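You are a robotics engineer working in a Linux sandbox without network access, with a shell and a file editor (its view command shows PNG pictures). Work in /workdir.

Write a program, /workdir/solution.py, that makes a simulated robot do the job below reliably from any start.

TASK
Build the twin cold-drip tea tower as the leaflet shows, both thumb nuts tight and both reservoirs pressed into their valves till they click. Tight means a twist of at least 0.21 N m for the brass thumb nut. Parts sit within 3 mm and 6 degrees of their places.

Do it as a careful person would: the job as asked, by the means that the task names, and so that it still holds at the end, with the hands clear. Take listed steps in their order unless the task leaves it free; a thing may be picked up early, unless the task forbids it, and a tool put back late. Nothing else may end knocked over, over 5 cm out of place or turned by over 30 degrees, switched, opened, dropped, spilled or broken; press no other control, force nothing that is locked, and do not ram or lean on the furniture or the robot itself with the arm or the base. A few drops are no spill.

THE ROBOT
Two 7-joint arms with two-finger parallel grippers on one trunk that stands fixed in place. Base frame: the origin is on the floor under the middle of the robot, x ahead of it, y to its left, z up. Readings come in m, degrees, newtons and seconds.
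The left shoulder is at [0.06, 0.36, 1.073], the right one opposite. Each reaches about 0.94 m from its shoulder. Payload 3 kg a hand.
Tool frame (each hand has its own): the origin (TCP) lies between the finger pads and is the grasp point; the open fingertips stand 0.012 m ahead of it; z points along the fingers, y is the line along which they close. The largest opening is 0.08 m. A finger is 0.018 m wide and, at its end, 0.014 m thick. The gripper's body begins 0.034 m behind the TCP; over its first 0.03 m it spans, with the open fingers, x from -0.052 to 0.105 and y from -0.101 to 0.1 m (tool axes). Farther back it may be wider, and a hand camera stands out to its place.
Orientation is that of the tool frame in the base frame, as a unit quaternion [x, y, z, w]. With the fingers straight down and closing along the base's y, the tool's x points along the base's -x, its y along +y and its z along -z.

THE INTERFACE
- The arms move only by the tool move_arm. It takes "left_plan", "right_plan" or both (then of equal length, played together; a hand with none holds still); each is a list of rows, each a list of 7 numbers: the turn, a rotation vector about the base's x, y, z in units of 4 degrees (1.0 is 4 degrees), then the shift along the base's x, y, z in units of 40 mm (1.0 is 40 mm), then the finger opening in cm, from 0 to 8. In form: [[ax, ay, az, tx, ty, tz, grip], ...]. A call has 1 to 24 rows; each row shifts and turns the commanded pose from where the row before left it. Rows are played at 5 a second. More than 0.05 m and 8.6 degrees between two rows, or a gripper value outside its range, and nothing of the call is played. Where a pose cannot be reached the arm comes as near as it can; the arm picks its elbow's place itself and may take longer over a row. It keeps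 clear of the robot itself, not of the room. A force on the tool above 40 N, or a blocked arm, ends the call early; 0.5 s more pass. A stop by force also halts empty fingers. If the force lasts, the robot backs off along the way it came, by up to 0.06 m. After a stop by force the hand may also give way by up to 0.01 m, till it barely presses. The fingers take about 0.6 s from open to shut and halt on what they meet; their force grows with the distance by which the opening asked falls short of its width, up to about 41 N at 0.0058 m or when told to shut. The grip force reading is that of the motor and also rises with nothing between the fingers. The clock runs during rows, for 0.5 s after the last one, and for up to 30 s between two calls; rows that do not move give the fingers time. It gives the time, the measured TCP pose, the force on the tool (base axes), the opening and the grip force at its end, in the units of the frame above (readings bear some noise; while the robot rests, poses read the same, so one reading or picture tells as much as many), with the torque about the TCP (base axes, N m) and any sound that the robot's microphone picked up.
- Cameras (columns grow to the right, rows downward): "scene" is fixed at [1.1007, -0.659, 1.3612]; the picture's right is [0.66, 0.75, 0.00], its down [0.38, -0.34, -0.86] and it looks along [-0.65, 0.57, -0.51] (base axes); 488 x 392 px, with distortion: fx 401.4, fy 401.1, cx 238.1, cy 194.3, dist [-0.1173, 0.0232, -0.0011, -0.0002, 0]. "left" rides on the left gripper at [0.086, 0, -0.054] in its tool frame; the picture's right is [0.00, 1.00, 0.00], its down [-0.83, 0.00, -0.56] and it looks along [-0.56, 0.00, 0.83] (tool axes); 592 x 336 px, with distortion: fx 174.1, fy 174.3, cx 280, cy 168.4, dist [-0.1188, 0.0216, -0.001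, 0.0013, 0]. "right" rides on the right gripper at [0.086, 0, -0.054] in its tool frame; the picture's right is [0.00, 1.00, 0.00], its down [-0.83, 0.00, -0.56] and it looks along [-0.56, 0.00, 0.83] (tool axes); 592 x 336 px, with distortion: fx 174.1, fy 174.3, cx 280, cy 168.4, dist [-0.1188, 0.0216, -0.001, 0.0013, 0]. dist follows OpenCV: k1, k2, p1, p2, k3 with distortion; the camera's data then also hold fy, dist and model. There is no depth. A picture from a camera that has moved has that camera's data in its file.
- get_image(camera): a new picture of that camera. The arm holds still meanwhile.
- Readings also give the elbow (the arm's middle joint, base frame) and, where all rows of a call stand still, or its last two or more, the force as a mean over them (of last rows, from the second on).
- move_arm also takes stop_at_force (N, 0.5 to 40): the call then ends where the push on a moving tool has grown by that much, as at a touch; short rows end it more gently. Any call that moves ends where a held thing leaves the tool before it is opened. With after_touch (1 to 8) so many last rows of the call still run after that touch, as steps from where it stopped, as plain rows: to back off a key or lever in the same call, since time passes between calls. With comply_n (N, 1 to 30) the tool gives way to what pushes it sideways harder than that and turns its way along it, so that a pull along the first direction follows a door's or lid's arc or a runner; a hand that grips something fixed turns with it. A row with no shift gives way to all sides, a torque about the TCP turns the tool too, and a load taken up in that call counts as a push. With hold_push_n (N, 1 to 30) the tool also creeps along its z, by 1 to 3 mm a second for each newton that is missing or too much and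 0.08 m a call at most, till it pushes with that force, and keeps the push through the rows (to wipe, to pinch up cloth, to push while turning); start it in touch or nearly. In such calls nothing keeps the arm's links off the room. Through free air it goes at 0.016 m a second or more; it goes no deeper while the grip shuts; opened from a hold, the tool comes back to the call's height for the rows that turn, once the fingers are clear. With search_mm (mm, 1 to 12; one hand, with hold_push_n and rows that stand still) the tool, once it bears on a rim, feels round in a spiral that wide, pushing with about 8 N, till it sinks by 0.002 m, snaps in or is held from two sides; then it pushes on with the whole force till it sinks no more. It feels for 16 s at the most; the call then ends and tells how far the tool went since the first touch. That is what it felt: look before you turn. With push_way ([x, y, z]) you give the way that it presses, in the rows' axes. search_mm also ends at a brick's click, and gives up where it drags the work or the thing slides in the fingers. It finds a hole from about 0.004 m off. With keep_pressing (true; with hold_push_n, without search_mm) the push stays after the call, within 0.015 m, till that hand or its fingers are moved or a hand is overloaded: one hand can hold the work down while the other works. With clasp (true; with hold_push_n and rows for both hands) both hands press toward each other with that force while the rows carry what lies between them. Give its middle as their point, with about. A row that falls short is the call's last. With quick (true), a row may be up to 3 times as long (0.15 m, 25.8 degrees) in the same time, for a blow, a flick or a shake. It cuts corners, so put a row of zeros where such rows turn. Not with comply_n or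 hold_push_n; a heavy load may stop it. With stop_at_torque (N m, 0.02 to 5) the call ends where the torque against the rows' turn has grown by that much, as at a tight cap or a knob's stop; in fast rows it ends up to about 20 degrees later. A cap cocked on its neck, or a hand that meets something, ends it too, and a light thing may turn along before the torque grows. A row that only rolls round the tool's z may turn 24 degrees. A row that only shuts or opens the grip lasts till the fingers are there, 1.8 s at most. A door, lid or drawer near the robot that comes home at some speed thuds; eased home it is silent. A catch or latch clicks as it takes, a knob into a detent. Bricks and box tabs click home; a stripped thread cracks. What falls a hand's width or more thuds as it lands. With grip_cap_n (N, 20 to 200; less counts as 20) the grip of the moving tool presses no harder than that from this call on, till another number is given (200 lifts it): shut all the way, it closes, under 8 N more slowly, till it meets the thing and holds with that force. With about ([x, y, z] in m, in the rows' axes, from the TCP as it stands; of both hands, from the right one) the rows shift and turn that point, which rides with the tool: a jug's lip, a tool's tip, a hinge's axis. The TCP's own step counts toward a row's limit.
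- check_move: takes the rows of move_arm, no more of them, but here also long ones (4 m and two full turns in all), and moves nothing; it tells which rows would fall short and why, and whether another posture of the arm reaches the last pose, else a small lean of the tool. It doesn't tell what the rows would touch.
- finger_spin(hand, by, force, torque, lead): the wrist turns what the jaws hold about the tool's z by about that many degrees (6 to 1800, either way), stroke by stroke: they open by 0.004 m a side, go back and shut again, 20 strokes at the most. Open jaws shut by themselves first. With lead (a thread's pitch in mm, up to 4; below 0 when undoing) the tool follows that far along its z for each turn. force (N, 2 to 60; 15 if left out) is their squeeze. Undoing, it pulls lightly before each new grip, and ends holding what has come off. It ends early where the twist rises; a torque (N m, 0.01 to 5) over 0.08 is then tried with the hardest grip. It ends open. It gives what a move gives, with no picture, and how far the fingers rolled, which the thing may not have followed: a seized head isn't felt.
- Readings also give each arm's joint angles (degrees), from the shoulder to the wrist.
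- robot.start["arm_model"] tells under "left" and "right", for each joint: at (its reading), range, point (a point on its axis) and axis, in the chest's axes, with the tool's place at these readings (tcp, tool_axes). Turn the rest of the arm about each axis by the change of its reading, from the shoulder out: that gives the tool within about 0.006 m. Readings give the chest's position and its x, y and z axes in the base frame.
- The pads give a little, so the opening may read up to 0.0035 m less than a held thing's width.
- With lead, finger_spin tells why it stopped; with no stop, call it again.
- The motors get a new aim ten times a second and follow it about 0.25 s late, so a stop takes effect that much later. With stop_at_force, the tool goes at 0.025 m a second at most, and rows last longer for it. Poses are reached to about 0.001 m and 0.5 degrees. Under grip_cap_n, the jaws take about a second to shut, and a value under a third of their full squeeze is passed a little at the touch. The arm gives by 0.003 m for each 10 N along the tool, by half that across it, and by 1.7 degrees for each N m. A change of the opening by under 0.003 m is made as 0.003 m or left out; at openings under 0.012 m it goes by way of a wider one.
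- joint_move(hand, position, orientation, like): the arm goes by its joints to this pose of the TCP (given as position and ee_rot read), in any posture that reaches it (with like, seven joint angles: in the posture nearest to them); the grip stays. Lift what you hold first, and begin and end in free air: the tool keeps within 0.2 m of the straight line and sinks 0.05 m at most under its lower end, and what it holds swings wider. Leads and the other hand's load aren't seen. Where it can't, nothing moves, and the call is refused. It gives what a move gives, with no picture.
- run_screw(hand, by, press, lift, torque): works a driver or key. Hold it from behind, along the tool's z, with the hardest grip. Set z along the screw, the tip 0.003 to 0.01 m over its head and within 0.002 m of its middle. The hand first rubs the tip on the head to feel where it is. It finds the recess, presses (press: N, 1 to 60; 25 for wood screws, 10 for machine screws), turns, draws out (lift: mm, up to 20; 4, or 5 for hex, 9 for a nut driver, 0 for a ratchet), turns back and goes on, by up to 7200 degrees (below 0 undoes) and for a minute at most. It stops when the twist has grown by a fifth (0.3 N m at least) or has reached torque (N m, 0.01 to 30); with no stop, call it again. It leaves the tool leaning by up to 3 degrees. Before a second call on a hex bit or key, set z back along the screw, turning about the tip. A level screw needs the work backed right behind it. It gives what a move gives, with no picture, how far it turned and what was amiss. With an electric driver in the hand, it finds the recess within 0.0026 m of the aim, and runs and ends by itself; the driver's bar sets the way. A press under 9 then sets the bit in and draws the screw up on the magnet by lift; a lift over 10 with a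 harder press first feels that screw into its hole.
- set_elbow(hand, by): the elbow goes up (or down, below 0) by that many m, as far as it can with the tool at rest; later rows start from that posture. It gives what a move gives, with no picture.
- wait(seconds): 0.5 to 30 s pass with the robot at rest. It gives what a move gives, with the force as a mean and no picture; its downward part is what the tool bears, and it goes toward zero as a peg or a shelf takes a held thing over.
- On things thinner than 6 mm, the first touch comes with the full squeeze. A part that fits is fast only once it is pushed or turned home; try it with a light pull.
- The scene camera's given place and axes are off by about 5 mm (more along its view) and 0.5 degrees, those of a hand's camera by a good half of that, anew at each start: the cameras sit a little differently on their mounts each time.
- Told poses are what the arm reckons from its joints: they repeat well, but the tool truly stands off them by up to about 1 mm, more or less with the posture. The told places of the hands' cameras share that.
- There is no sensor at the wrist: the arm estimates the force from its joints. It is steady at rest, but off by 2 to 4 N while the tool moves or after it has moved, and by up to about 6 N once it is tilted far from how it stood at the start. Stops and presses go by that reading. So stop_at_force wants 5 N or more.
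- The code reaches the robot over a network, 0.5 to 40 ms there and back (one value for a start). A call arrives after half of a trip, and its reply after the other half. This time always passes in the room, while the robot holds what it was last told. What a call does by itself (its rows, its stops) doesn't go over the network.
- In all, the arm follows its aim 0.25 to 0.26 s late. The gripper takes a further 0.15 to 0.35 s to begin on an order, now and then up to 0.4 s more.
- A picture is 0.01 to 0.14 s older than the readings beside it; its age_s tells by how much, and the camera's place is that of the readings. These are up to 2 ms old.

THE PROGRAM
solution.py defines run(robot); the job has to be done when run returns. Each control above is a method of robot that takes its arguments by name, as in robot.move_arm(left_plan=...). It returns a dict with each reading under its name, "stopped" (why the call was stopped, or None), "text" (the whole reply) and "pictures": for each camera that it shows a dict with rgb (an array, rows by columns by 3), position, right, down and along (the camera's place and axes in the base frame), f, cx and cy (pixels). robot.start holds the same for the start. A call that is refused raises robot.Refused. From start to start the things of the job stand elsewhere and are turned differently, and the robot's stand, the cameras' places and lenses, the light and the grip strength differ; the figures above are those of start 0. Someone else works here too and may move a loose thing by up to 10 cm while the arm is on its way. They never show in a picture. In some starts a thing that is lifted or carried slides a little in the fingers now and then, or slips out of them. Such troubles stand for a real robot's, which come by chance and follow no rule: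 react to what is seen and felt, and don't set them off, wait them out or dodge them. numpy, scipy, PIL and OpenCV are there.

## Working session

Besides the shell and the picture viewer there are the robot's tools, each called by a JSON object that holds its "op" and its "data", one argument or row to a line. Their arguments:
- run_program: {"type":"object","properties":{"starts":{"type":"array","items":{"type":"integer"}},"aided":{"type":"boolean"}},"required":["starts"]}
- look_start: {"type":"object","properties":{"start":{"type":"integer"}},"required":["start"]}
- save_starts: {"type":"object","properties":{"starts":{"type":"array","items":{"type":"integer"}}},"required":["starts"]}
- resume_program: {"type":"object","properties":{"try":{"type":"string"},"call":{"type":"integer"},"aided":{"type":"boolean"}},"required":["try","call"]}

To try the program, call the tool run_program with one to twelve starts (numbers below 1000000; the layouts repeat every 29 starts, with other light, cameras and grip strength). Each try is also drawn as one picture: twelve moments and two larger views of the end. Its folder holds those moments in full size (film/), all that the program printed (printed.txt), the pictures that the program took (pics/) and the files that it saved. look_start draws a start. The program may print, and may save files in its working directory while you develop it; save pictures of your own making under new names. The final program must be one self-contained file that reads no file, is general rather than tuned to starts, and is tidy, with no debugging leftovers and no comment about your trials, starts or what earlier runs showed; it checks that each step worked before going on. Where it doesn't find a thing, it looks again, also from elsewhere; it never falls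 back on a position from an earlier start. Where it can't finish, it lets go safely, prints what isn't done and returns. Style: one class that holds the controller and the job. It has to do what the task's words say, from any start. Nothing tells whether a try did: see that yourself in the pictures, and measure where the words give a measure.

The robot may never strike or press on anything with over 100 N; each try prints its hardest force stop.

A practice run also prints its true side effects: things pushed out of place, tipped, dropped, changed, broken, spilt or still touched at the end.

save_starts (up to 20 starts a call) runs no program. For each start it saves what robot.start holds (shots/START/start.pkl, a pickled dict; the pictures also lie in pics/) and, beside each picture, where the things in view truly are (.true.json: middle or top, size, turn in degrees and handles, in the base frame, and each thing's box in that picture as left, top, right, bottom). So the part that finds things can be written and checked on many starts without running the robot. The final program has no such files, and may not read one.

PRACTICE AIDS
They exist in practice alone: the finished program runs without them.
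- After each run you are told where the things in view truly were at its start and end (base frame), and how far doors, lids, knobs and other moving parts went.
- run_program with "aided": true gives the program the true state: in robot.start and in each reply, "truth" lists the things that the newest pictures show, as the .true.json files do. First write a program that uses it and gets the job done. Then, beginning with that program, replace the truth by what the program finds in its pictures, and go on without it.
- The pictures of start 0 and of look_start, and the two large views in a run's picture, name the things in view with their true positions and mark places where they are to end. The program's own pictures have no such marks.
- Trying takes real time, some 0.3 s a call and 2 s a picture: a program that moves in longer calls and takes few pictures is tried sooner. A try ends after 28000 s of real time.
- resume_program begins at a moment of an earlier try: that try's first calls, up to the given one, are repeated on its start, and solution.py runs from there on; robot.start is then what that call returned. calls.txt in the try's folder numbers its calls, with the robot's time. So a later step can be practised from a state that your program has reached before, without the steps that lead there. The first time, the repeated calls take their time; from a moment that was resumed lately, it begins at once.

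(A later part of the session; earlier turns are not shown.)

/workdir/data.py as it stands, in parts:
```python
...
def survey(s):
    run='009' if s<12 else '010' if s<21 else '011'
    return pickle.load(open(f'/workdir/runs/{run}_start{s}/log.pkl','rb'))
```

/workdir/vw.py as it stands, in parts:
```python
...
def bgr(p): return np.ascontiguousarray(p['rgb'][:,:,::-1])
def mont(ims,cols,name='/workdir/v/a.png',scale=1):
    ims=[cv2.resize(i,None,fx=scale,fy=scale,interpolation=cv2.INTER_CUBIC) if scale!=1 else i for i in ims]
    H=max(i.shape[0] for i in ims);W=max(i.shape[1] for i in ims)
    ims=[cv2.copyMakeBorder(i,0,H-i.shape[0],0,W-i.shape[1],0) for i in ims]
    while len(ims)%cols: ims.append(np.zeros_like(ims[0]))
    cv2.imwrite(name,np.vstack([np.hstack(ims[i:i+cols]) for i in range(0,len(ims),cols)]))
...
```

```bash
cd /workdir; cat src/c_see.py; cat off.py; cat t_det.py; cat t_plan.py; cat data.py
```

```text
    # ------------------------------------------------------------------ pictures

    def make_view(self, hand, picture, gap):
        """A picture with the pose that the tool had, which the camera's data give without noise."""
        u, _, vt = np.linalg.svd(np.c_[picture["right"], picture["down"], picture["along"]])
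        axes = u @ vt @ CAMERA_AXES.T
        view = Record(hand=hand, R=axes, p=np.array(picture["position"]) - axes @ CAMERA_PLACE,
                      image=np.asarray(picture["rgb"], np.float32), shares=None, dist=picture["dist"],
                      lens=(picture["f"], picture.get("fy", picture["f"]), picture["cx"], picture["cy"]))
        view.free = np.zeros(view.image.shape[:2], np.uint8)
        view.free[3:-3, 3:-3] = 1
        mount = self.arms[hand].mount
        boxes = [((-0.034, 0.034), (y, y + 0.052), (-0.05, -0.033)) for y in (-0.104, -0.052, 0, 0.052)]
        for side in (-1, 1):
            boxes.append(((-0.01, 0.01), side * (gap / 2 + np.array([0, 0.016])), (-0.008, 0.0135)))
            boxes.append(((-0.012, 0.012), side * (gap / 2 + np.array([0.004, 0.029])), (-0.036, -0.006)))
        for box in boxes:
            corners = np.array(np.meshgrid(*box)).reshape(3, -1).T
            pixels = self.pixels(view, (corners - mount.p) @ mount.R)
            hull = cv2.convexHull(np.round(pixels).astype(np.int32))
            cv2.fillConvexPoly(view.free, hull, 0)
        view.free = cv2.erode(view.free, np.ones((3, 3), np.uint8))
        return view

    def camera(self, view):
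        mount = self.arms[view.hand].mount
        return Record(p=view.p + view.R @ mount.p, R=view.R @ mount.R)

    @staticmethod
    def pixels(view, rays):
        """Where points given in the camera's axes lie in the picture."""
        depth = np.maximum(rays[..., 2], np.hypot(rays[..., 0], rays[..., 1]) / 3 + 1e-6)
        x, y = rays[..., 0] / depth, rays[..., 1] / depth
        k1, k2, p1, p2, k3 = view.dist
        r2 = x * x + y * y
        k = 1 + r2 * (k1 + r2 * (k2 + r2 * k3))
        return np.stack([view.lens[0] * (x * k + 2 * p1 * x * y + p2 * (r2 + 2 * x * x)) + view.lens[2],
                         view.lens[1] * (y * k + p1 * (r2 + 2 * y * y) + 2 * p2 * x * y) + view.lens[3]], -1)

    def project(self, view, points):
        camera = self.camera(view)
        return self.pixels(view, (points - camera.p) @ camera.R)

    @staticmethod
    def sample(image, pixels, how=cv2.INTER_LINEAR):
        return cv2.remap(image, np.atleast_3d(pixels).reshape(len(pixels), -1, 2).astype(np.float32), None, how)

    def colour_shares(self, view):
        """For each named colour, how likely each pixel is to have it."""
        if view.shares is None:
            logs = np.log(cv2.GaussianBlur(view.image, (0, 0), 0.6) + 8)
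            features = np.dstack([logs[..., 1], logs[..., 0] - logs[..., 1], logs[..., 2] - logs[..., 1]])
            on_table = self.project(view, np.mgrid[0.27:0.95:0.01, -0.26:0.3:0.01, TABLE:TABLE + 1].T.reshape(-1, 3))
            seen = self.sample(features, on_table)[self.sample(view.free, on_table, cv2.INTER_NEAREST) > 0]
            table = np.median(seen, 0)
            for _ in range(3):
                table = np.median(seen[np.argsort((np.abs(seen - table) / [5, 1, 1.5]).max(1))[:len(seen) // 2]], 0)
            likely = {name: np.exp(-0.5 * (((features - table - np.float32(mean)) / np.float32(spread)) ** 2).sum(2))
                      for name, (mean, spread) in COLOURS.items()}
            total = sum(likely.values()) + 0.02
            view.shares = {name: (value / total).astype(np.float16) for name, value in likely.items()}
        return view.shares

    # ------------------------------------------------------------------ finding parts

    def candidates(self, kind, views, count, solids=()):
        """The places on the table whose colours fit this kind best, as (score, pose)."""
        model, step = KINDS[kind], 0.002
        grid = np.moveaxis(np.mgrid[0.16:1.02:step, -0.34:0.48:step].astype(np.float32), 0, -1)
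        layers = {}
        for probe in model.probes:
            if (probe.colours, probe.z) in layers:
                continue
            points = np.dstack([grid, np.full(grid.shape[:2], model.top + probe.z, np.float32)])
            total, weights = 0.0, 1e-3
            for view in views:
                pixels, eye = self.project(view, points), self.camera(view).p
                share = sum(self.colour_shares(view)[name].astype(np.float32) for name in probe.colours.split())
                steep = (eye[2] - points[..., 2]) / np.linalg.norm(points - eye, axis=2)
                weight = self.sample(view.free, pixels, cv2.INTER_NEAREST) * steep ** 3
                total, weights = total + weight * self.sample(share, pixels), weights + weight
            layers[probe.colours, probe.z] = (total / weights).astype(np.float32)
        best, best_yaw = np.zeros(grid.shape[:2]), np.zeros(grid.shape[:2])
        for yaw in getattr(model, "yaws", [0]):
            score = 1.0
            for probe in model.probes:
                cells = np.round(probe.points @ upright(UP, yaw).R[:2, :2].T / step).astype(int)
                size = np.abs(cells).max(0)
                kernel = np.zeros(2 * size + 1, np.float32)
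                np.add.at(kernel, tuple((cells + size).T), 1 / len(cells))
                share = cv2.filter2D(layers[probe.colours, probe.z], -1, kernel, borderType=cv2.BORDER_CONSTANT)
                score = score * np.clip(share if probe.wanted else 1 - share, 0.02, 1)
            best_yaw[score > best] = yaw
            best = np.maximum(best, score)
        if solids:
            best[distances(np.dstack([grid, np.zeros(best.shape)]), solids).min(2) < 0.004] = 0
        found = []
        for _ in range(count):
            cell = np.unravel_index(best.argmax(), best.shape)
            pose = upright([*grid[cell], model.top], best_yaw[cell])
            found.append((best[cell], pose))
            along = np.abs((grid - grid[cell]) @ pose.R[:2, :2]) - (0.1 if kind == "shelf" else 0, 0)
            best[np.hypot(np.maximum(along[..., 0], 0), along[..., 1]) < (0.018 if kind == "spacer" else 0.03)] = 0
        return found

    # ------------------------------------------------------------------ fitting outlines

    @staticmethod
    def outline_points(outline, eye):
        """Points on an outline as seen from eye, with their tangents, outward normals and element numbers."""
        rows = []
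        for number, element in enumerate(outline):
            if element.form == "line":
                span = element.b - element.a
                count = int(np.clip(80 * np.linalg.norm(span) / np.linalg.norm(eye - element.a - span / 2), 4, 70))
                points = element.a + np.outer((np.arange(count) + 0.5) / count, span)
                along = np.tile(span / np.linalg.norm(span), (count, 1))
                middle = np.mean([other.a for other in outline if other.form == "line"], 0)
                outward = points - middle - along * ((points - middle) @ along[0])[:, None]
            elif element.form == "ring":
                centre = np.array([element.x, 0, element.z])
                count = int(np.clip(550 * element.r / np.linalg.norm(eye - centre), 10, 120))
                angles = np.arange(count) * 2 * np.pi / count
                outward = np.c_[np.cos(angles), np.sin(angles), 0 * angles]
                near = outward @ (eye - centre) > element.r
                outward = outward[{"all": near | ~near, "near": near, "far": ~near}[element.half]]
                points, along = centre + element.r * outward, np.cross(UP, outward)
            else:
                away = np.hypot(eye[0] - element.x, eye[1])
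                if away < 1.5 * element.r:
                    continue
                seen = np.arctan2(away, eye[2] - element.z1) - np.arctan2(away, eye[2] - element.z0)
                count = int(np.clip(87 * seen, 1, 50))
                angles = np.arctan2(eye[1], eye[0] - element.x) + np.repeat([-1, 1], count) * np.arccos(element.r / away)
                outward = np.c_[np.cos(angles), np.sin(angles), 0 * angles]
                heights = element.z0 + (np.arange(count) + 0.5) / count * (element.z1 - element.z0)
                points = [element.x, 0, 0] + element.r * outward + np.outer(np.tile(heights, 2), UP)
                along = np.tile(UP, (2 * count, 1))
            rows.append(np.c_[points, along, outward, np.full(len(points), number)])
        rows = np.vstack(rows)
        return rows[:, :3], rows[:, 3:6], rows[:, 6:9], rows[:, 9].astype(int)

    def visible_outline(self, view, outline, pose, solids):
        """The outline's points in the part's frame that this view shows, with their normals in the picture."""
        eye = self.camera(view).p
        local, along, outward, number = self.outline_points(outline, (eye - pose.p) @ pose.R)
        points = local @ pose.R.T + pose.p
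        pixels = self.project(view, points)
        normal = (self.project(view, points + 1e-4 * along @ pose.R.T) - pixels)[:, ::-1] * (1, -1)
        normal /= np.linalg.norm(normal, axis=1)[:, None] + 1e-12
        normal *= np.sign(((self.project(view, points + 1e-4 * outward @ pose.R.T) - pixels) * normal).sum(1))[:, None]
        seen = self.sample(view.free, pixels, cv2.INTER_NEAREST)[:, 0] > 0
        rays = points[:, None] + (eye - points)[:, None] * np.linspace(0.04, 0.96, 40)[:, None]
        if solids and seen.any():
            seen[seen] = distances(rays[seen], solids, True).min((1, 2)) > 0
        shade = np.array([element.shade for element in outline])[number]
        return Record(view=view, local=local[seen], normal=normal[seen], number=number[seen], shade=shade[seen])

    def contrast(self, track, pixels, offsets):
        """The colour step across each outline point, moved along its normal by each of the offsets."""
        along = track.normal[:, None, ::-1] * (0.8, -0.8)
        spots = pixels[:, None] + offsets[:, None] * track.normal[:, None]
        step = sum(sign * self.sample(track.view.image, spots - sign * 0.5 * track.normal[:, None] + k * along,
                                      cv2.INTER_CUBIC) for sign in (1, -1) for k in (-1, 0, 1)) / 3
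        return np.linalg.norm(step, axis=2) * (track.shade[:, None] * step.sum(2) >= 0)

    def nearest_edges(self, track, pixels, reach):
        """How far along its normal each point's edge lies, in pixels, and how strong that edge is."""
        offsets = np.arange(-reach - 0.5, reach + 0.51, 0.25)
        step = self.contrast(track, pixels, offsets)
        peaks = (step[:, 1:-1] >= step[:, :-2]) & (step[:, 1:-1] > step[:, 2:])
        worth = peaks * np.sqrt(step[:, 1:-1]) * np.exp(-0.5 * (offsets[1:-1] / reach) ** 2)
        best, rows = worth.argmax(1) + 1, np.arange(len(step))
        a, b, c = (step[rows, best + k] for k in (-1, 0, 1))
        return offsets[best] + np.clip(0.125 * (a - c) / np.minimum(a - 2 * b + c, -1e-6), -0.125, 0.125), b * peaks.any(1)

    def best_shift(self, tracks, pose, search):
        """Of these shifts of the part, the one that lays its outline on the strongest edges."""
        score = np.zeros(len(search))
        offsets = np.arange(-30, 30.1, 0.5)
        for track in tracks:
            points = track.local @ pose.R.T + pose.p
            pixels = self.project(track.view, points)
            step = self.contrast(track, pixels, offsets)
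            moved = self.project(track.view, points[:, None] + search) - pixels[:, None]
            cells = np.clip(np.round(2 * (moved * track.normal[:, None]).sum(2) + 60), 0, 120).astype(int)
            score += np.take_along_axis(step / (step + 12), cells, 1).sum(0)
        return search[score.argmax()]

    def fit(self, outline, views, guess, spread, solids=(), search=None, calibrate=None):
        """Fits an outline to the views. spread is how far the pose may be off the guess (3 shifts, 3 turns).

        search holds shifts to try first. With calibrate (six such spreads) the camera mounts are fitted too.
        The result's quality is the share of the visible outline that lies on an edge.
        """
        pose = Record(p=guess.p.copy(), R=guess.R.copy(), quality=0.0, support=0)
        hands = sorted({view.hand for view in views}) if calibrate else []
        spreads = np.r_[spread, np.tile(calibrate or [], len(hands))].reshape(-1, 6) * np.repeat([1, np.pi / 180], 3)
        spreads = np.r_[spreads.ravel(), np.full(len(outline), 0.4)]
        state = np.zeros(len(spreads))
        for stage, reach in enumerate((5, 4, 3, 2, 1.5, 1.5) if calibrate else (2.5, 2, 1.5, 1.25, 1.25)):
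            if stage in (0, 2):
                tracks = [self.visible_outline(view, outline, pose, solids) for view in views]
                tracks = [track for track in tracks if len(track.local) > 3]
                if not tracks:
                    return pose
            if stage == 0 and search is not None:
                state[:3] = self.best_shift(tracks, pose, search)
                pose.p = pose.p + state[:3]
            rows, errors, strengths = [], [], []
            for track in tracks:
                view, points = track.view, track.local @ pose.R.T + pose.p
                pixels = self.project(view, points)
                growth = state[-len(outline):][track.number]
                error, strength = self.nearest_edges(track, pixels + growth[:, None] * track.normal, reach)
                slope = ((self.project(view, points[:, None] + 1e-5 * np.eye(3)) - pixels[:, None])
                         * track.normal[:, None]).sum(2) / 1e-5
                blocks = [slope, np.cross(points - pose.p, slope)]
                for hand in hands:
                    moved = (slope, np.cross(points - self.camera(view).p, slope))
                    blocks += [-(hand == view.hand) * block @ view.R for block in moved]
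                rows.append(np.hstack(blocks + [np.eye(len(outline))[track.number]]))
                errors.append(error)
                strengths.append(strength)
            rows, errors, strengths = np.vstack(rows), np.concatenate(errors), np.concatenate(strengths)
            change = np.zeros(len(state))
            for _ in range(4):
                left = errors - rows @ change
                weights = strengths ** 2 / (strengths ** 2 + 80) / (1 + (left / (0.35 * reach)) ** 2) ** 2 / 0.7 ** 2
                information = rows.T @ (weights[:, None] * rows) + np.diag(spreads ** -2.0)
                change = np.linalg.solve(information, rows.T @ (weights * errors) - state / spreads ** 2)
            state += change
            pose.p, pose.R = pose.p + change[:3], turn(change[3:6]) @ pose.R
            for k, hand in enumerate(hands, 1):
                mount = self.arms[hand].mount
                mount.p, mount.R = mount.p + change[6 * k:6 * k + 3], turn(change[6 * k + 3:6 * k + 6]) @ mount.R
        on_edge = (np.abs(left) < 0.5) & (strengths > 5)
        pose.quality, pose.support = on_edge.mean(), int(on_edge.sum())
        pose.growth, pose.sigma = state[-len(outline):], np.sqrt(np.diag(np.linalg.inv(information)))
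        return pose

import sys,time,types,pickle,glob
import numpy as np, cv2
np.set_printoptions(precision=2,suppress=True,linewidth=200)
src=open('/workdir/src/a_head.py').read()+''.join(open(f).read() for f in sorted(glob.glob('/workdir/src/[b-y]_*.py')))
exec(compile(src,'see','exec'))
def new():
    return TeaTower(Record(start=pickle.load(open('/workdir/shots/0/start.pkl','rb'))))
def mnt(s,h): m=s.arms[h].mount; return np.r_[(m.p-CAMERA_PLACE)*1000,Rotation.from_matrix(m.R@CAMERA_AXES.T).as_rotvec(degrees=True)]
def square(r,step):
    return np.mgrid[-r:r+1e-6:step,-r:r+1e-6:step,0:1].T.reshape(-1,3)
def overlay(s,view,outline,pose,solids=(),scale=4,pad=14,size=None):
    t=s.visible_outline(view,outline,pose,solids); px=s.project(view,t.local@pose.R.T+pose.p)
    im=view.image[...,::-1].astype(np.uint8).copy(); im[view.free==0]//=2
    if len(px)==0: return im[:50,:50]
    lo=np.maximum(px.min(0)-pad,0).astype(int);hi=(px.max(0)+pad).astype(int)
    if size: scale=size/(hi-lo).max()
    im=cv2.resize(im[lo[1]:hi[1],lo[0]:hi[0]],None,fx=scale,fy=scale,interpolation=cv2.INTER_CUBIC)
    for u in (px-lo+.5)*scale-.5: cv2.circle(im,tuple(np.round(u).astype(int)),0 if scale<3 else 1,(0,255,0),-1)
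    return im
from off import *
from data import *
from truth import truth
from vw import hs,vs
names={'beaker':'glass beaker','shelf':'tower shelf','brew glass':'amber brew glass','filter':'white filter','spacer':'brass spacer','nut':'brass thumb nut','valve':'black drip valve','reservoir':'blue reservoir','lid':'wooden lid','base':'tower base'}
OUT={}
for st in map(int,sys.argv[1:]):
    t0=time.time();s=new();L=survey(st);V=[s.make_view(l['cam'],l['pic'],0.08) for l in L if l['tag'] in('sur','cal')]
    S=V[:sum(l['tag']=='sur' for l in L)]
    T=truth(st)
    def err(k,p):
        d=[np.linalg.norm(p.p[:2]-t['centre'][:2]) for t in T if t['name']==names.get(k)]
        return min(d)*1000 if d else -1
    c=s.candidates('base',S,1)[0]
    B={}
    for h in HANDS:
        W=[v for v in V if v.hand==h]
        b=s.fit(KINDS['base'].outline[:4],W,c[1],[.02,.02,.0005,.05,.05,5],search=square(.012,.002),calibrate=[.002]*3+[.2]*3)
        B[h]=b=s.fit(KINDS['base'].outline,W,b,[.02,.02,.0007,.1,.1,5],calibrate=[.003]*3+[.35]*3)
    s.arms['left'].mount.p+=FINGERS_DOWN@((B['right'].p-B['left'].p)*[1,1,0])
    sol=[column(b.p,1,0,(.135,.055),heading(b))];OUT[st]={'base':[b]}
    line=''
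    for k in KINDS:
        if k=='base':continue
        out=[]
        for sc,p in s.candidates(k,S,1 if k=='leaflet' else 6,sol):
            near=sorted(V,key=lambda v:np.linalg.norm(s.camera(v).p-p.p-v.R[:,0]*0.08))
            near=[v for v in near if s.sample(v.free,s.project(v,p.p[None]),0)[0,0]][:4]
            if k=='leaflet': f=s.fit(KINDS[k].outline,V,p,[.05,.01,.001,.5,.1,3],search=square(.01,.002)*[2,1,1])
            elif k=='shelf': f=s.fit(KINDS[k].outline,near,p,[.01,.01,.01,.1,.1,3],search=np.vstack([square(.008,.002)-UP*z for z in(0,.012)]))
            else: f=s.fit(KINDS[k].outline,near,p,[.01,.01,.001,.1,.1,.1],search=square(.008,.001))
            out.append((sc,f))
        out.sort(key=lambda o:-o[0]*o[1].quality**2)
        if k!='leaflet':
            for i in range(len(out)-1,0,-1):
                if any(np.linalg.norm(out[i][1].p-o[1].p)<0.015 for o in out[:i]): del out[i]
        OUT[st][k]=[o[1] for o in out[:2]]
        if k=='leaflet':
            f=out[0][1];sol.append(column(f.p+f.R[:,1]*0.2,1,0,(1,.2),heading(f)));pass
        else:
            e=[err(k,o[1])-err('base',b) for o in out[:2]]
            line+=' %s %d/%d q%d/%d%s'%(k[:4],*[100*o[0]*o[1].quality**2 for o in out[1:3]],100*min(o[1].quality for o in out[:2]),100*max(o[1].quality for o in out[2:]),' BAD%d'%max(e) if (min(e) if k=='nut' and 0 else max(e))>4 and k!='nut' else '')
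    print(st,line,flush=True)
    pickle.dump(OUT[st],open(f'v/det{st}.pkl','wb'))
from off import *
def setup(st):
    D=pickle.load(open(f'v/det{st}.pkl','rb'));s=new()
    s.tower=D['base'][0];s.leaflet=D['leaflet'][0]
    s.loose=[Record(kind=k,pose=upright([*p.p[:2],KINDS[k].top if p.p[2]>0.761 or k!='shelf' else 0.755],heading(p))) for k in D if k not in('base','leaflet') for p in D[k]]
    for b in D['brew glass']:
        v=min(D['valve'],key=lambda v:abs(np.linalg.norm((v.p-b.p)[:2])-.09));d=v.p-b.p
        s.holders.append(column((v.p+b.p)/2,0.777,0,(.0725,.025),np.degrees(np.arctan2(d[1],d[0]))))
    s.holders+=[column(r.p,0.757,.031) for r in D['reservoir']]
    s.work_area=cv2.convexHull(np.float32([p.pose.p[:2] for p in s.loose]))
    return s
def why(s,P,goal):
    k=P.part.kind;i=int(np.argmin(P.gaps));ob=s.obstacles(P.part)
    pos,ang=s.tool_pose(k,[P.part.pose,goal][i],P.grasp,[P.take_yaw,P.put_yaw][i],[P.grasp.aside,0][i])
    import off;rec=[];d0=off.distances
    def d(*a):
        r=d0(*a);rec.append((a,r));return r
    off.distances=d;s.strain(P.arm,pos,ang,[P.wide,KINDS[k].width+.01][i],ob,[]);off.distances=d0
    (pts,cols),r=rec[0];rad=np.r_[s.hand_spheres(P.arm,.05)[:,3],[.058]*15];r=r-rad[:,None];a,b=np.unravel_index(r.argmin(),r.shape)
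    return ' <%s yaw%.0f pt%d/%d%s ob%d%s>'%((P.part.pose.p[:2]*1000).round(),ang[0],a,len(pts),((pts[a]-pos)@attitude(ang)*1000).round(),b,(np.array(cols[b])[[0,1,6,7]]*1000).round())
if __name__=='__main__':
  for st in map(int,sys.argv[1:]):
    s=setup(st);t0=time.time();line=''
    for step in range(10):
        while True:
            seats=[x for x in s.seats if x.step==step and not x.filled]
            if not seats: break
            k=seats[0].kind;parts=[p for p in s.loose if p.kind==k]
            P=s.plan(parts,[s.seat_pose(x) for x in seats])
            if min(P.gaps)<0.0025 and not any(hasattr(p,'moved') for p in parts) and k not in('valve','brew glass','reservoir'):
                Q=s.plan_detour(parts,[s.seat_pose(x) for x in seats])
                if Q and min(Q.gaps)>min(P.gaps)+0.001:
                    line+=' [%s:%s,t%d,a%.0f,g%.0f/%.0f was %.0f]'%(k[:4],Q.arm.hand[0],Q.grasp.tilt,Q.grasp.along*1e3,*np.array(Q.gaps)*1000,min(P.gaps)*1000);Q.part.pose=Q.spot;Q.part.moved=1;continue
            if P.cost==np.inf: line+=' %s:NONE%s'%(k,parts[0].pose.p[:2]);seats[0].filled=True;s.loose=[p for p in s.loose if p is not parts[0]];continue
            g=P.grasp
            if min(P.gaps)<0.0025: line+=why(s,P,s.seat_pose(seats[P.goal]))
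            if min(P.gaps)<0.004 and not(k in('spacer','valve','filter','nut','lid') and min(P.gaps)>0.0015) or abs(g.tilt)>24 or k=='shelf':
                line+=' %s:%s,t%d%s,g%.0f/%.0f'%(k[:4],P.arm.hand[0],g.tilt,',a%.0f,s%.0f,r%d'%(g.along*1e3,g.aside*1e3,g.roll) if k=='shelf' else '',*np.array(P.gaps)*1000)
            seats[P.goal].filled=True;s.loose=[p for p in s.loose if p is not P.part]
            for a in s.arms.values(): a.parked=a is not P.arm
    print(st,line,'T%.0f'%(time.time()-t0),flush=True)
import pickle,glob
def survey(s):
    run='009' if s<12 else '010' if s<21 else '011'
    return pickle.load(open(f'/workdir/runs/{run}_start{s}/log.pkl','rb'))
```

View /workdir/start0/pics/000_scene.png

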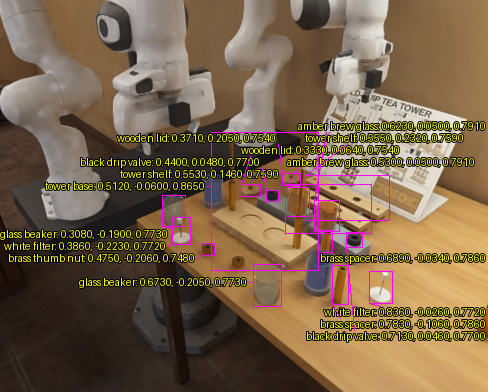

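```bash
cd /workdir; cat solution.py; cat vw.py; cat truth.py; ls v | head -100; ls runs/009_start0; cat shots/0/pics/000_scene.true.json | head -c 5000
```

```text
import time, pickle, os
import numpy as np
from scipy.spatial.transform import Rotation as Rot
DOWN=Rot.from_quat([0,1,0,0])
MR=Rot.from_euler('xyz',[-34.24,0,90],degrees=True); MT=np.array([0.0859,0,-0.0543])
def ori(yaw=0,tilt=0,roll=0):
    return Rot.from_euler('z',yaw,degrees=True)*DOWN*Rot.from_euler('y',tilt,degrees=True)*Rot.from_euler('x',roll,degrees=True)
class Dev:
    def __init__(s,robot):
        s.r=robot; s.last=dict(robot.start); s.grip={h:round(robot.start[h+'_grip_width']*100,1) for h in('left','right')}; s.n=0; s.log=[]
        s.cmd={h:(s.pos(h),s.rot(h)) for h in('left','right')}
    def note(s,res,tag=''):
        s.last=res
        return res
    def pos(s,h): return np.array(s.last[h+'_position'])
    def rot(s,h): return Rot.from_quat(s.last[h+'_ee_rot'])
    def show(s,h,tag=''):
        l=s.last
        print(tag,'t',l['t'],'p',l[h+'_position'],'rv',np.round((s.rot(h)*DOWN.inv()).as_rotvec(degrees=True),1),'F',l[h+'_wrist_force'],'M',l[h+'_moment'],'w',l[h+'_grip_width'],'gf',l[h+'_grasp_force'],'stop',l['stopped'],l.get('sound',''))
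    def go(s,h,p=None,R=None,g=None,step=0.04,astep=8,hold=0,**kw):
        p0,R0=s.cmd[h]
        p=p0 if p is None else np.array(p,float); R=R0 if R is None else R
        if g is not None: s.grip[h]=g
        d=p-p0; rv=(R*R0.inv()).as_rotvec(degrees=True)
        n=int(max(1,np.ceil(np.linalg.norm(d)/step),np.ceil(np.linalg.norm(rv)/astep)))
        rows=[list(rv/n/4)+list(d/n/0.04)+[s.grip[h]]]*n+[[0]*6+[s.grip[h]]]*hold
        s.cmd[h]=(p,R)
        for i in range(0,len(rows),24):
            res=s.note(s.r.move_arm(**{h+'_plan':[[float(x) for x in r] for r in rows[i:i+24]]},**kw))
            if res['stopped']:
                print('STOP',res['stopped']); s.cmd[h]=(s.pos(h),s.rot(h)); break
        return res
    def pic(s,cam,tag=''):
        res=s.r.get_image(camera=cam)
        p=res['pictures'][cam]
        s.log.append(dict(tag=tag,cam=cam,pic=dict(p),cmd={h:(c[0],c[1].as_matrix()) for h,c in s.cmd.items()},state={k:v for k,v in s.last.items() if k not in('pictures',)}))
        return p
    def err(s,h,tag=''):
        p=s.pic(h,tag); R=Rot.from_matrix(np.c_[p['right'],p['down'],p['along']])*MR.inv(); t=p['position']-R.apply(MT)
        print(tag,'cam',np.round((t-s.cmd[h][0])*1000,1),np.round((R*s.cmd[h][1].inv()).as_rotvec(degrees=True),2),'tcp',np.round((s.pos(h)-s.cmd[h][0])*1000,1),np.round((s.rot(h)*s.cmd[h][1].inv()).as_rotvec(degrees=True),2))
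    def save(s,name='log.pkl'):
        pickle.dump(s.log,open(name,'wb'))
def both(d,T,hold=2):
    n=1;D={}
    for h,(p,R) in T.items():
        p=np.array(p,float);p0,R0=d.cmd[h];D[h]=(p-p0,(R*R0.inv()).as_rotvec(degrees=True));d.cmd[h]=(p,R)
        n=int(max(n,np.ceil(np.linalg.norm(D[h][0])/0.045),np.ceil(np.linalg.norm(D[h][1])/8)))
    r=d.note(d.r.move_arm(**{h+'_plan':[[float(x) for x in list(v[1]/n/4)+list(v[0]/n/0.04)]+[8.]]*n+[[0.]*6+[8.]]*hold for h,v in D.items()}))
    if r['stopped']: print(r['stopped'])
def run(robot):
    d=Dev(robot)
    both(d,{h:(np.r_[d.pos(h)[:2],1.1],ori()) for h in('left','right')},0)
    for x in (0.34,0.45,0.56,0.67,0.77):
        both(d,{'left':([x,0.16,1.06],ori()),'right':([x,-0.17,1.06],ori())})
        d.pic('left','sur');d.pic('right','sur')
    both(d,{'left':([0.5,0.3,1.2],ori()),'right':([0.55,-0.15,1.1],ori(45))},0)
    for yaw,tilt,back,z in((45,-15,0.05,1.1),(90,0,0.04,1.07),(135,25,-0.09,1.07),(180,0,0.09,1.07)):
        a=np.radians(yaw)
        d.go('right',[0.55-back*np.cos(a),-0.05-back*np.sin(a),z],ori(yaw,tilt),hold=3); d.pic('right','cal')
    d.show('right'); print(d.last['right_joint angles'])
    d.save()
import pickle, cv2, numpy as np, glob, json, sys
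def load(run):
    return pickle.load(open(glob.glob(f'/workdir/runs/{run}*')[0]+'/log.pkl','rb'))
def bgr(p): return np.ascontiguousarray(p['rgb'][:,:,::-1])
def mont(ims,cols,name='/workdir/v/a.png',scale=1):
    ims=[cv2.resize(i,None,fx=scale,fy=scale,interpolation=cv2.INTER_CUBIC) if scale!=1 else i for i in ims]
    H=max(i.shape[0] for i in ims);W=max(i.shape[1] for i in ims)
    ims=[cv2.copyMakeBorder(i,0,H-i.shape[0],0,W-i.shape[1],0) for i in ims]
    while len(ims)%cols: ims.append(np.zeros_like(ims[0]))
    cv2.imwrite(name,np.vstack([np.hstack(ims[i:i+cols]) for i in range(0,len(ims),cols)]))
def proj(p,X):
    X=np.asarray(X,float); d=X-p['position']
    x=d@p['right'];y=d@p['down'];z=d@p['along']
    x=x/z;y=y/z;k1,k2,p1,p2,k3=p['dist'];r2=x*x+y*y;k=1+k1*r2+k2*r2*r2+k3*r2**3
    xd=x*k+2*p1*x*y+p2*(r2+2*x*x);yd=y*k+p1*(r2+2*y*y)+2*p2*x*y
    return np.stack([p['f']*xd+p['cx'],p['fy']*yd+p['cy']],-1)
def plane(p,o,u,v,ur,vr,res):
    a=np.arange(ur[0],ur[1],res);b=np.arange(vr[1],vr[0],-res)
    X=np.asarray(o)+a[None,:,None]*np.asarray(u)+b[:,None,None]*np.asarray(v)
    uv=proj(p,X).astype(np.float32)
    return cv2.remap(bgr(p),uv[...,0],uv[...,1],cv2.INTER_CUBIC)
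def side(p,xy,zr,hw=0.04,res=0.0002,grid=0.01):
    d=np.r_[np.asarray(xy)-p['position'][:2],0];d/=np.linalg.norm(d);u=np.cross(d,[0,0,1])
    im=plane(p,[xy[0],xy[1],0],u,[0,0,1],(-hw,hw),zr,res)
    for z in np.arange(np.ceil(zr[0]/grid)*grid,zr[1],grid):
        y=int(round((zr[1]-z)/res)); cv2.line(im,(0,y),(12,y),(0,255,0),1); cv2.putText(im,f'{z*1000:.0f}',(14,y+4),0,0.4,(0,255,0),1)
    for a in np.arange(-hw,hw,grid):
        x=int(round((a+hw)/res)); cv2.line(im,(x,0),(x,10),(0,255,0),1)
    return im
def og(p,z,xr,yr,res=0.0005):
    im=plane(p,[0,0,z],[1,0,0],[0,1,0],xr,yr,res)
    for x in np.arange(np.ceil(xr[0]/.02)*.02,xr[1],.02):
        c=int(round((x-xr[0])/res)); cv2.line(im,(c,0),(c,8),(0,255,0)); cv2.putText(im,f'{x*1000:.0f}',(c-10,20),0,0.35,(0,255,0))
    for y in np.arange(np.ceil(yr[0]/.02)*.02,yr[1],.02):
        c=int(round((yr[1]-y)/res)); cv2.line(im,(0,c),(8,c),(0,255,0)); cv2.putText(im,f'{y*1000:.0f}',(10,c+4),0,0.35,(0,255,0))
    return im
def hs(ims):
    H=max(i.shape[0] for i in ims); return np.hstack([cv2.copyMakeBorder(i,0,H-i.shape[0],0,2,0) for i in ims])
def vs(ims):
    W=max(i.shape[1] for i in ims); return np.vstack([cv2.copyMakeBorder(i,0,2,0,W-i.shape[1],0) for i in ims])
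import json
def truth(s):
    T={}
    for c in ['scene','left','right']:
        for t in json.load(open(f'/workdir/shots/{s}/pics/000_{c}.true.json'))['things']:
            T[(t['name'],tuple(t['centre']))]=t
    return list(T.values())
a.png
b.png
det0.pkl
det1.pkl
det10.pkl
det11.pkl
det12.pkl
det13.pkl
det14.pkl
det15.pkl
det16.pkl
det17.pkl
det18.pkl
det19.pkl
det2.pkl
det20.pkl
det21.pkl
det22.pkl
det23.pkl
det24.pkl
det25.pkl
det26.pkl
det27.pkl
det28.pkl
det3.pkl
det4.pkl
det5.pkl
det6.pkl
det7.pkl
det8.pkl
det9.pkl
left.png
m0.png
m1.png
m2.png
o1.txt
o2.txt
right.png
scene.png
calls.txt
film
film.png
log.pkl
pics
printed.txt
solution.py
{"time_s": 0.0, "things": [{"name": "tower base", "centre": [0.512, -0.06, 0.865], "size": [0.27, 0.11, 0.25], "yaw": 2.0, "tilt": 0, "foot_top_z": [0.74, 0.99], "box": [211, 132, 318, 270]}, {"name": "tower shelf", "centre": [0.553, 0.146, 0.759], "size": [0.26, 0.052, 0.015], "yaw": -1.0, "tilt": 0, "foot_top_z": [0.752, 0.767], "box": [285, 184, 371, 233]}, {"name": "glass beaker", "centre": [0.308, -0.19, 0.773], "size": [0.056, 0.056, 0.066], "yaw": 11.0, "tilt": 0, "foot_top_z": [0.74, 0.806], "box": [162, 195, 185, 226]}, {"name": "amber brew glass", "centre": [0.53, 0.05, 0.791], "size": [0.054, 0.054, 0.082], "yaw": 2.0, "tilt": 0, "foot_top_z": [0.75, 0.832], "box": [287, 187, 309, 216]}, {"name": "white filter", "centre": [0.386, -0.223, 0.772], "size": [0.045, 0.045, 0.064], "yaw": -7.0, "tilt": 0, "foot_top_z": [0.74, 0.804], "box": [172, 217, 190, 244]}, {"name": "brass spacer", "centre": [0.689, -0.034, 0.786], "size": [0.018, 0.017, 0.092], "yaw": 0.0, "tilt": 0, "foot_top_z": [0.74, 0.832], "box": [321, 230, 332, 252]}, {"name": "black drip valve", "centre": [0.44, 0.048, 0.77], "size": [0.034, 0.034, 0.043],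 "yaw": 2.0, "tilt": 0, "foot_top_z": [0.749, 0.792], "box": [266, 190, 278, 201]}, {"name": "wooden lid", "centre": [0.333, 0.064, 0.754], "size": [0.058, 0.058, 0.028], "yaw": -79.0, "tilt": 0, "foot_top_z": [0.74, 0.768], "box": [241, 184, 260, 196]}, {"name": "tower shelf", "centre": [0.555, 0.232, 0.759], "size": [0.26, 0.052, 0.015], "yaw": -1.0, "tilt": 0, "foot_top_z": [0.752, 0.767], "box": [305, 175, 389, 220]}, {"name": "glass beaker", "centre": [0.673, -0.205, 0.773], "size": [0.056, 0.056, 0.066], "yaw": -126.0, "tilt": 0, "foot_top_z": [0.74, 0.806], "box": [253, 264, 281, 306]}, {"name": "amber brew glass", "centre": [0.623, 0.05, 0.791], "size": [0.054, 0.054, 0.082], "yaw": -3.0, "tilt": 0, "foot_top_z": [0.75, 0.832], "box": [314, 200, 339, 231]}, {"name": "white filter", "centre": [0.836, -0.026, 0.772], "size": [0.045, 0.045, 0.064], "yaw": 119.0, "tilt": 0, "foot_top_z": [0.74, 0.804], "box": [369, 271, 392, 303]}, {"name": "brass spacer", "centre": [0.783, -0.106, 0.786], "size": [0.018, 0.017, 0.092], "yaw": -17.0, "tilt": 0, "foot_top_z": [0.74, 0.832], "box": [332, 265, 348, 304]}, {"name": "black drip valve", "centre": [0.713, 0.046, 0.77], "size": [0.034, 0.034, 0.043], "yaw": -3.0, "tilt": 0, "foot_top_z": [0.749, 0.792], "box": [346, 232, 362, 247]}, {"name": "wooden lid", "centre": [0.371, 0.205, 0.754], "size": [0.058, 0.058, 0.028], "yaw": -9.0, "tilt": 0, "foot_top_z": [0.74, 0.768], "box": [282, 173, 300, 185]}, {"name": "brass thumb nut", "centre": [0.475, -0.206, 0.748], "size": [0.03, 0.029, 0.017], "yaw": 32.0, "tilt": 0, "foot_top_z": [0.74, 0.757], "box": [201, 243, 214, 255]}]}
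```

```bash
cd /workdir; cat > /tmp/a.py <<'E'
import sys; sys.path.insert(0,'/workdir')
from vw import *; from data import *
L=survey(14)
mont([bgr(l['pic']) for l in L[2:8]],2)
print(L[0]['state'].keys()); print(L[0]['state']['text'])
E
python /tmp/a.py; cat runs/009_start0/calls.txt | head; ls runs/004_start0 runs/005_start0 runs/006_start0 runs/007_start29; cat runs/007_start29/printed.txt | head -60
```

```text
dict_keys(['stopped', 'text', 't', 'left_position', 'left_ee_rot', 'left_wrist_force', 'left_mean force', 'left_moment', 'left_grip_width', 'left_grasp_force', 'left_joint angles', 'left_elbow', 'right_position', 'right_ee_rot', 'right_wrist_force', 'right_mean force', 'right_moment', 'right_grip_width', 'right_grasp_force', 'right_joint angles', 'right_elbow', "left joints allow a turn about the tool's z of", "right joints allow a turn about the tool's z of", 'chest position', 'chest axes'])
t: 3.3
left_position: [0.3398, 0.1604, 1.0602]
left_ee_rot: [-0.001, 1.0, -0.001, 0.0]
left_wrist_force: [-0.9, 1.0, -0.3]
left_mean force: [-1.59, 0.66, -0.29]
left_moment: [-0.16, -0.08, -0.21]
left_grip_width: 0.0799
left_grasp_force: 0.1
left_joint angles: [18.7, -37.8, 15.8, 154.5, 10.9, 62.6, 26.3]
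left_elbow: [-0.0709, 0.3809, 1.371]
right_position: [0.3396, -0.1709, 1.0593]
right_ee_rot: [0.0, 1.0, 0.0, 0.0]
right_wrist_force: [0.2, 0.2, 0.0]
right_mean force: [-0.2, 1.13, -0.4]
right_moment: [0.22, -0.02, -0.03]
right_grip_width: 0.0799
right_grasp_force: 0.1
right_joint angles: [17.6, -39.1, 15.5, 155.5, 10.9, 63.0, 24.8]
right_elbow: [-0.0781, -0.381, 1.3681]
left joints allow a turn about the tool's z of: [300.0, -140.0]
right joints allow a turn about the tool's z of: [140.0, -300.0]
chest position: [-0.0002, -0.0001, 1.0729]
chest axes: [[1.0, 0.0, 0.0001], [0.0, 1.0, 0.0], [-0.0001, 0.0, 1.0]]
1 0.9 s move_arm
2 2.8 s move_arm
3 2.9 s get_image
4 2.9 s get_image
5 4.4 s move_arm
6 4.4 s get_image
7 4.4 s get_image
8 5.9 s move_arm
9 5.9 s get_image
10 5.9 s get_image
runs/004_start0:
calls.txt
film
film.png
log.pkl
pics
printed.txt
solution.py

runs/005_start0:
calls.txt
film
film.png
log.pkl
pics
printed.txt
solution.py

runs/006_start0:
calls.txt
film
film.png
log.pkl
pics
printed.txt
solution.py

runs/007_start29:
calls.txt
film
film.png
pics
printed.txt
solution.py
wait t 3.9 err [ 0.1  0.  -0.1] rv [0. 0. 0.] F [-0.7, 0.1, -0.8] 0.08 None
mv [100. 200.  50.] 7 t 5.8 err [-0.2  0.9  0.4] rv [-0.11  0.    0.  ] F [-0.4, -1.7, 0.2] -0.09 None
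wait t 6.8 err [-0.3  0.9  0. ] rv [0. 0. 0.] F [0.0, -1.1, -0.2] -0.06 None
wait t 8.3 err [-0.3  0.9  0. ] rv [0. 0. 0.] F [0.0, -1.1, -0.1] -0.06 None
wait t 10.8 err [-0.3  0.9  0. ] rv [0. 0. 0.] F [0.0, -1.1, -0.2] -0.06 None
mv [0.3 0.  0. ] 1 t 11.5 err [0.3 0.4 0.2] rv [0. 0. 0.] F [0.0, -0.6, -0.1] -0.04 None
mv [0.3 0.  0. ] 1 t 12.2 err [-0.1  0.4  0.1] rv [0. 0. 0.] F [0.0, -0.6, -0.2] -0.03 None
mv [0.3 0.  0. ] 1 t 12.9 err [-0.4  0.4  0.1] rv [0. 0. 0.] F [-0.1, -0.7, -0.1] -0.03 None
mv [ 0.  -0.3  0. ] 1 t 13.6 err [-0.4  0.7  0.1] rv [0. 0. 0.] F [0.1, -0.6, -0.2] -0.03 None
mv [ 0.  -0.3  0. ] 1 t 14.3 err [0.4 0.7 0.1] rv [0. 0. 0.] F [0.9, -0.8, 0.5] -0.01 None
mv [ 0.  -0.3  0. ] 1 t 15.0 err [0.3 1.1 0. ] rv [0. 0. 0.] F [0.9, -0.8, 0.4] -0.01 None
mv [0. 0. 0.] 1 t 15.7 err [0.3 1.1 0. ] rv [0. 0. 0.] F [0.9, -0.8, 0.4] -0.01 None
mv [0. 0. 0.] 1 t 16.4 err [0.3 1.1 0. ] rv [0.   0.   0.46] F [0.6, -0.8, 0.2] -0.03 None
mv [0. 0. 0.] 1 t 17.1 err [0.4 1.1 0. ] rv [0.   0.   0.46] F [0.6, -0.7, 0.1] -0.03 None
mv [ 0.  0. -4.] 2 t 18.0 err [ 0.4  0.7 -0.2] rv [0.   0.   0.46] F [0.1, -0.8, 0.4] -0.01 None
mv [ 0.  0. -4.] 2 t 18.9 err [0.5 1.  0.1] rv [0.   0.   0.46] F [0.2, -0.1, 0.4] 0.01 None
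mv [ 0.  0. -4.] 2 t 19.8 err [0.7 0.9 0.2] rv [0.   0.   0.46] F [-0.1, -0.3, 1.2] 0.08 None
mv [ 0.  0. -4.] 2 t 20.7 err [ 0.2  0.4 -0.2] rv [0.   0.   0.46] F [-0.8, -0.2, -0.5] 0.09 None
mv [ 0.  0. 16.] 2 t 21.6 err [ 0.2  0.7 -0.3] rv [ 0.   -0.11  0.46] F [0.1, -0.9, -0.4] -0.05 None
wait t 23.1 err [ 0.1  0.6 -0.6] rv [0.   0.   0.46] F [0.0, -0.9, -0.3] -0.04 None
mv [ 0.  0. -4.] 2 t 24.0 err [ 0.   0.5 -0.1] rv [0.   0.   0.46] F [0.2, -0.4, -0.1] -0.02 None
mv [ 0.  0. -4.] 2 t 24.9 err [0.4 0.7 0.1] rv [ 0.   -0.11  0.46] F [0.6, 0.0, 0.1] -0.02 None
mv [ 0.  0. -4.] 2 t 25.8 err [ 0.7  0.6 -0.2] rv [ 0.   -0.11  0.46] F [0.3, -0.4, 0.0] 0.03 None
mv [-100.    0.   50.] 4 t 27.3 err [-0.2  0.4 -0.7] rv [ 0.    0.12 30.49] F [-0.3, -0.1, 0.7] 0.0 None
wait t 28.8 err [-0.1  0.5 -0.7] rv [ 0.    0.12 30.49] F [0.0, -0.5, 0.3] 0.01 None
mv [86.  0.  0.] 3 t 29.9 err [0.2 0.6 0.7] rv [ 0.    0.12 30.49] F [-0.8, 0.4, 1.2] -0.17 None
wait t 31.4 err [ 0.   0.5 -0.2] rv [ 0.    0.12 30.38] F [-0.9, 0.1, 0.6] -0.09 None
mv [  0.   0. -50.] 3 t 32.5 err [ 0.   0.8 -0.2] rv [ 0.    0.12 30.38] F [0.0, -0.3, -0.1] -0.09 None
wait t 34.0 err [ 0.   0.8 -0.1] rv [ 0.    0.12 30.38] F [0.0, -0.4, -0.3] -0.09 None
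t: 34.0
left_position: [0.3309, 0.2991, 1.2502]
left_ee_rot: [0.001, 1.0, 0.0, -0.001]
left_wrist_force: [-0.3, -1.6, 0.3]
left_mean force: [-0.34, -1.21, 0.2]
left_moment: [0.21, 0.04, 0.05]
left_grip_width: 0.08
left_grasp_force: 0.0
left_joint angles: [14.1, -49.2, -0.8, 134.2, -0.6, 95.1, 13.4]
left_elbow: [-0.12, 0.4061, 1.3422]
right_position: [0.6636, -0.1427, 1.0844]
right_ee_rot: [-0.262, 0.965, 0.0, -0.001]
right_wrist_force: [0.0, -0.4, -0.3]
right_mean force: [0.09, -0.37, -0.31]
right_moment: [0.11, -0.03, -0.09]
right_grip_width: 0.08
right_grasp_force: 0.0
right_joint angles: [10.2, 16.2, 10.9, 95.4, -3.3, 68.8, -8.6]
right_elbow: [0.22, -0.3148, 1.354]
chest position: [0.0, 0.0001, 1.0729]
chest axes: [[1.0, 0.0, 0.0], [0.0, 1.0, 0.0], [0.0, 0.0, 1.0]]
right hand would fall short: row 1 (row 1: the arm is stretched; short by 0.183 m and 0.0 degrees; no clear posture reaches the last pose from here)
dict_keys(['stopped', 'text', 'taken', 'pictures'])
```

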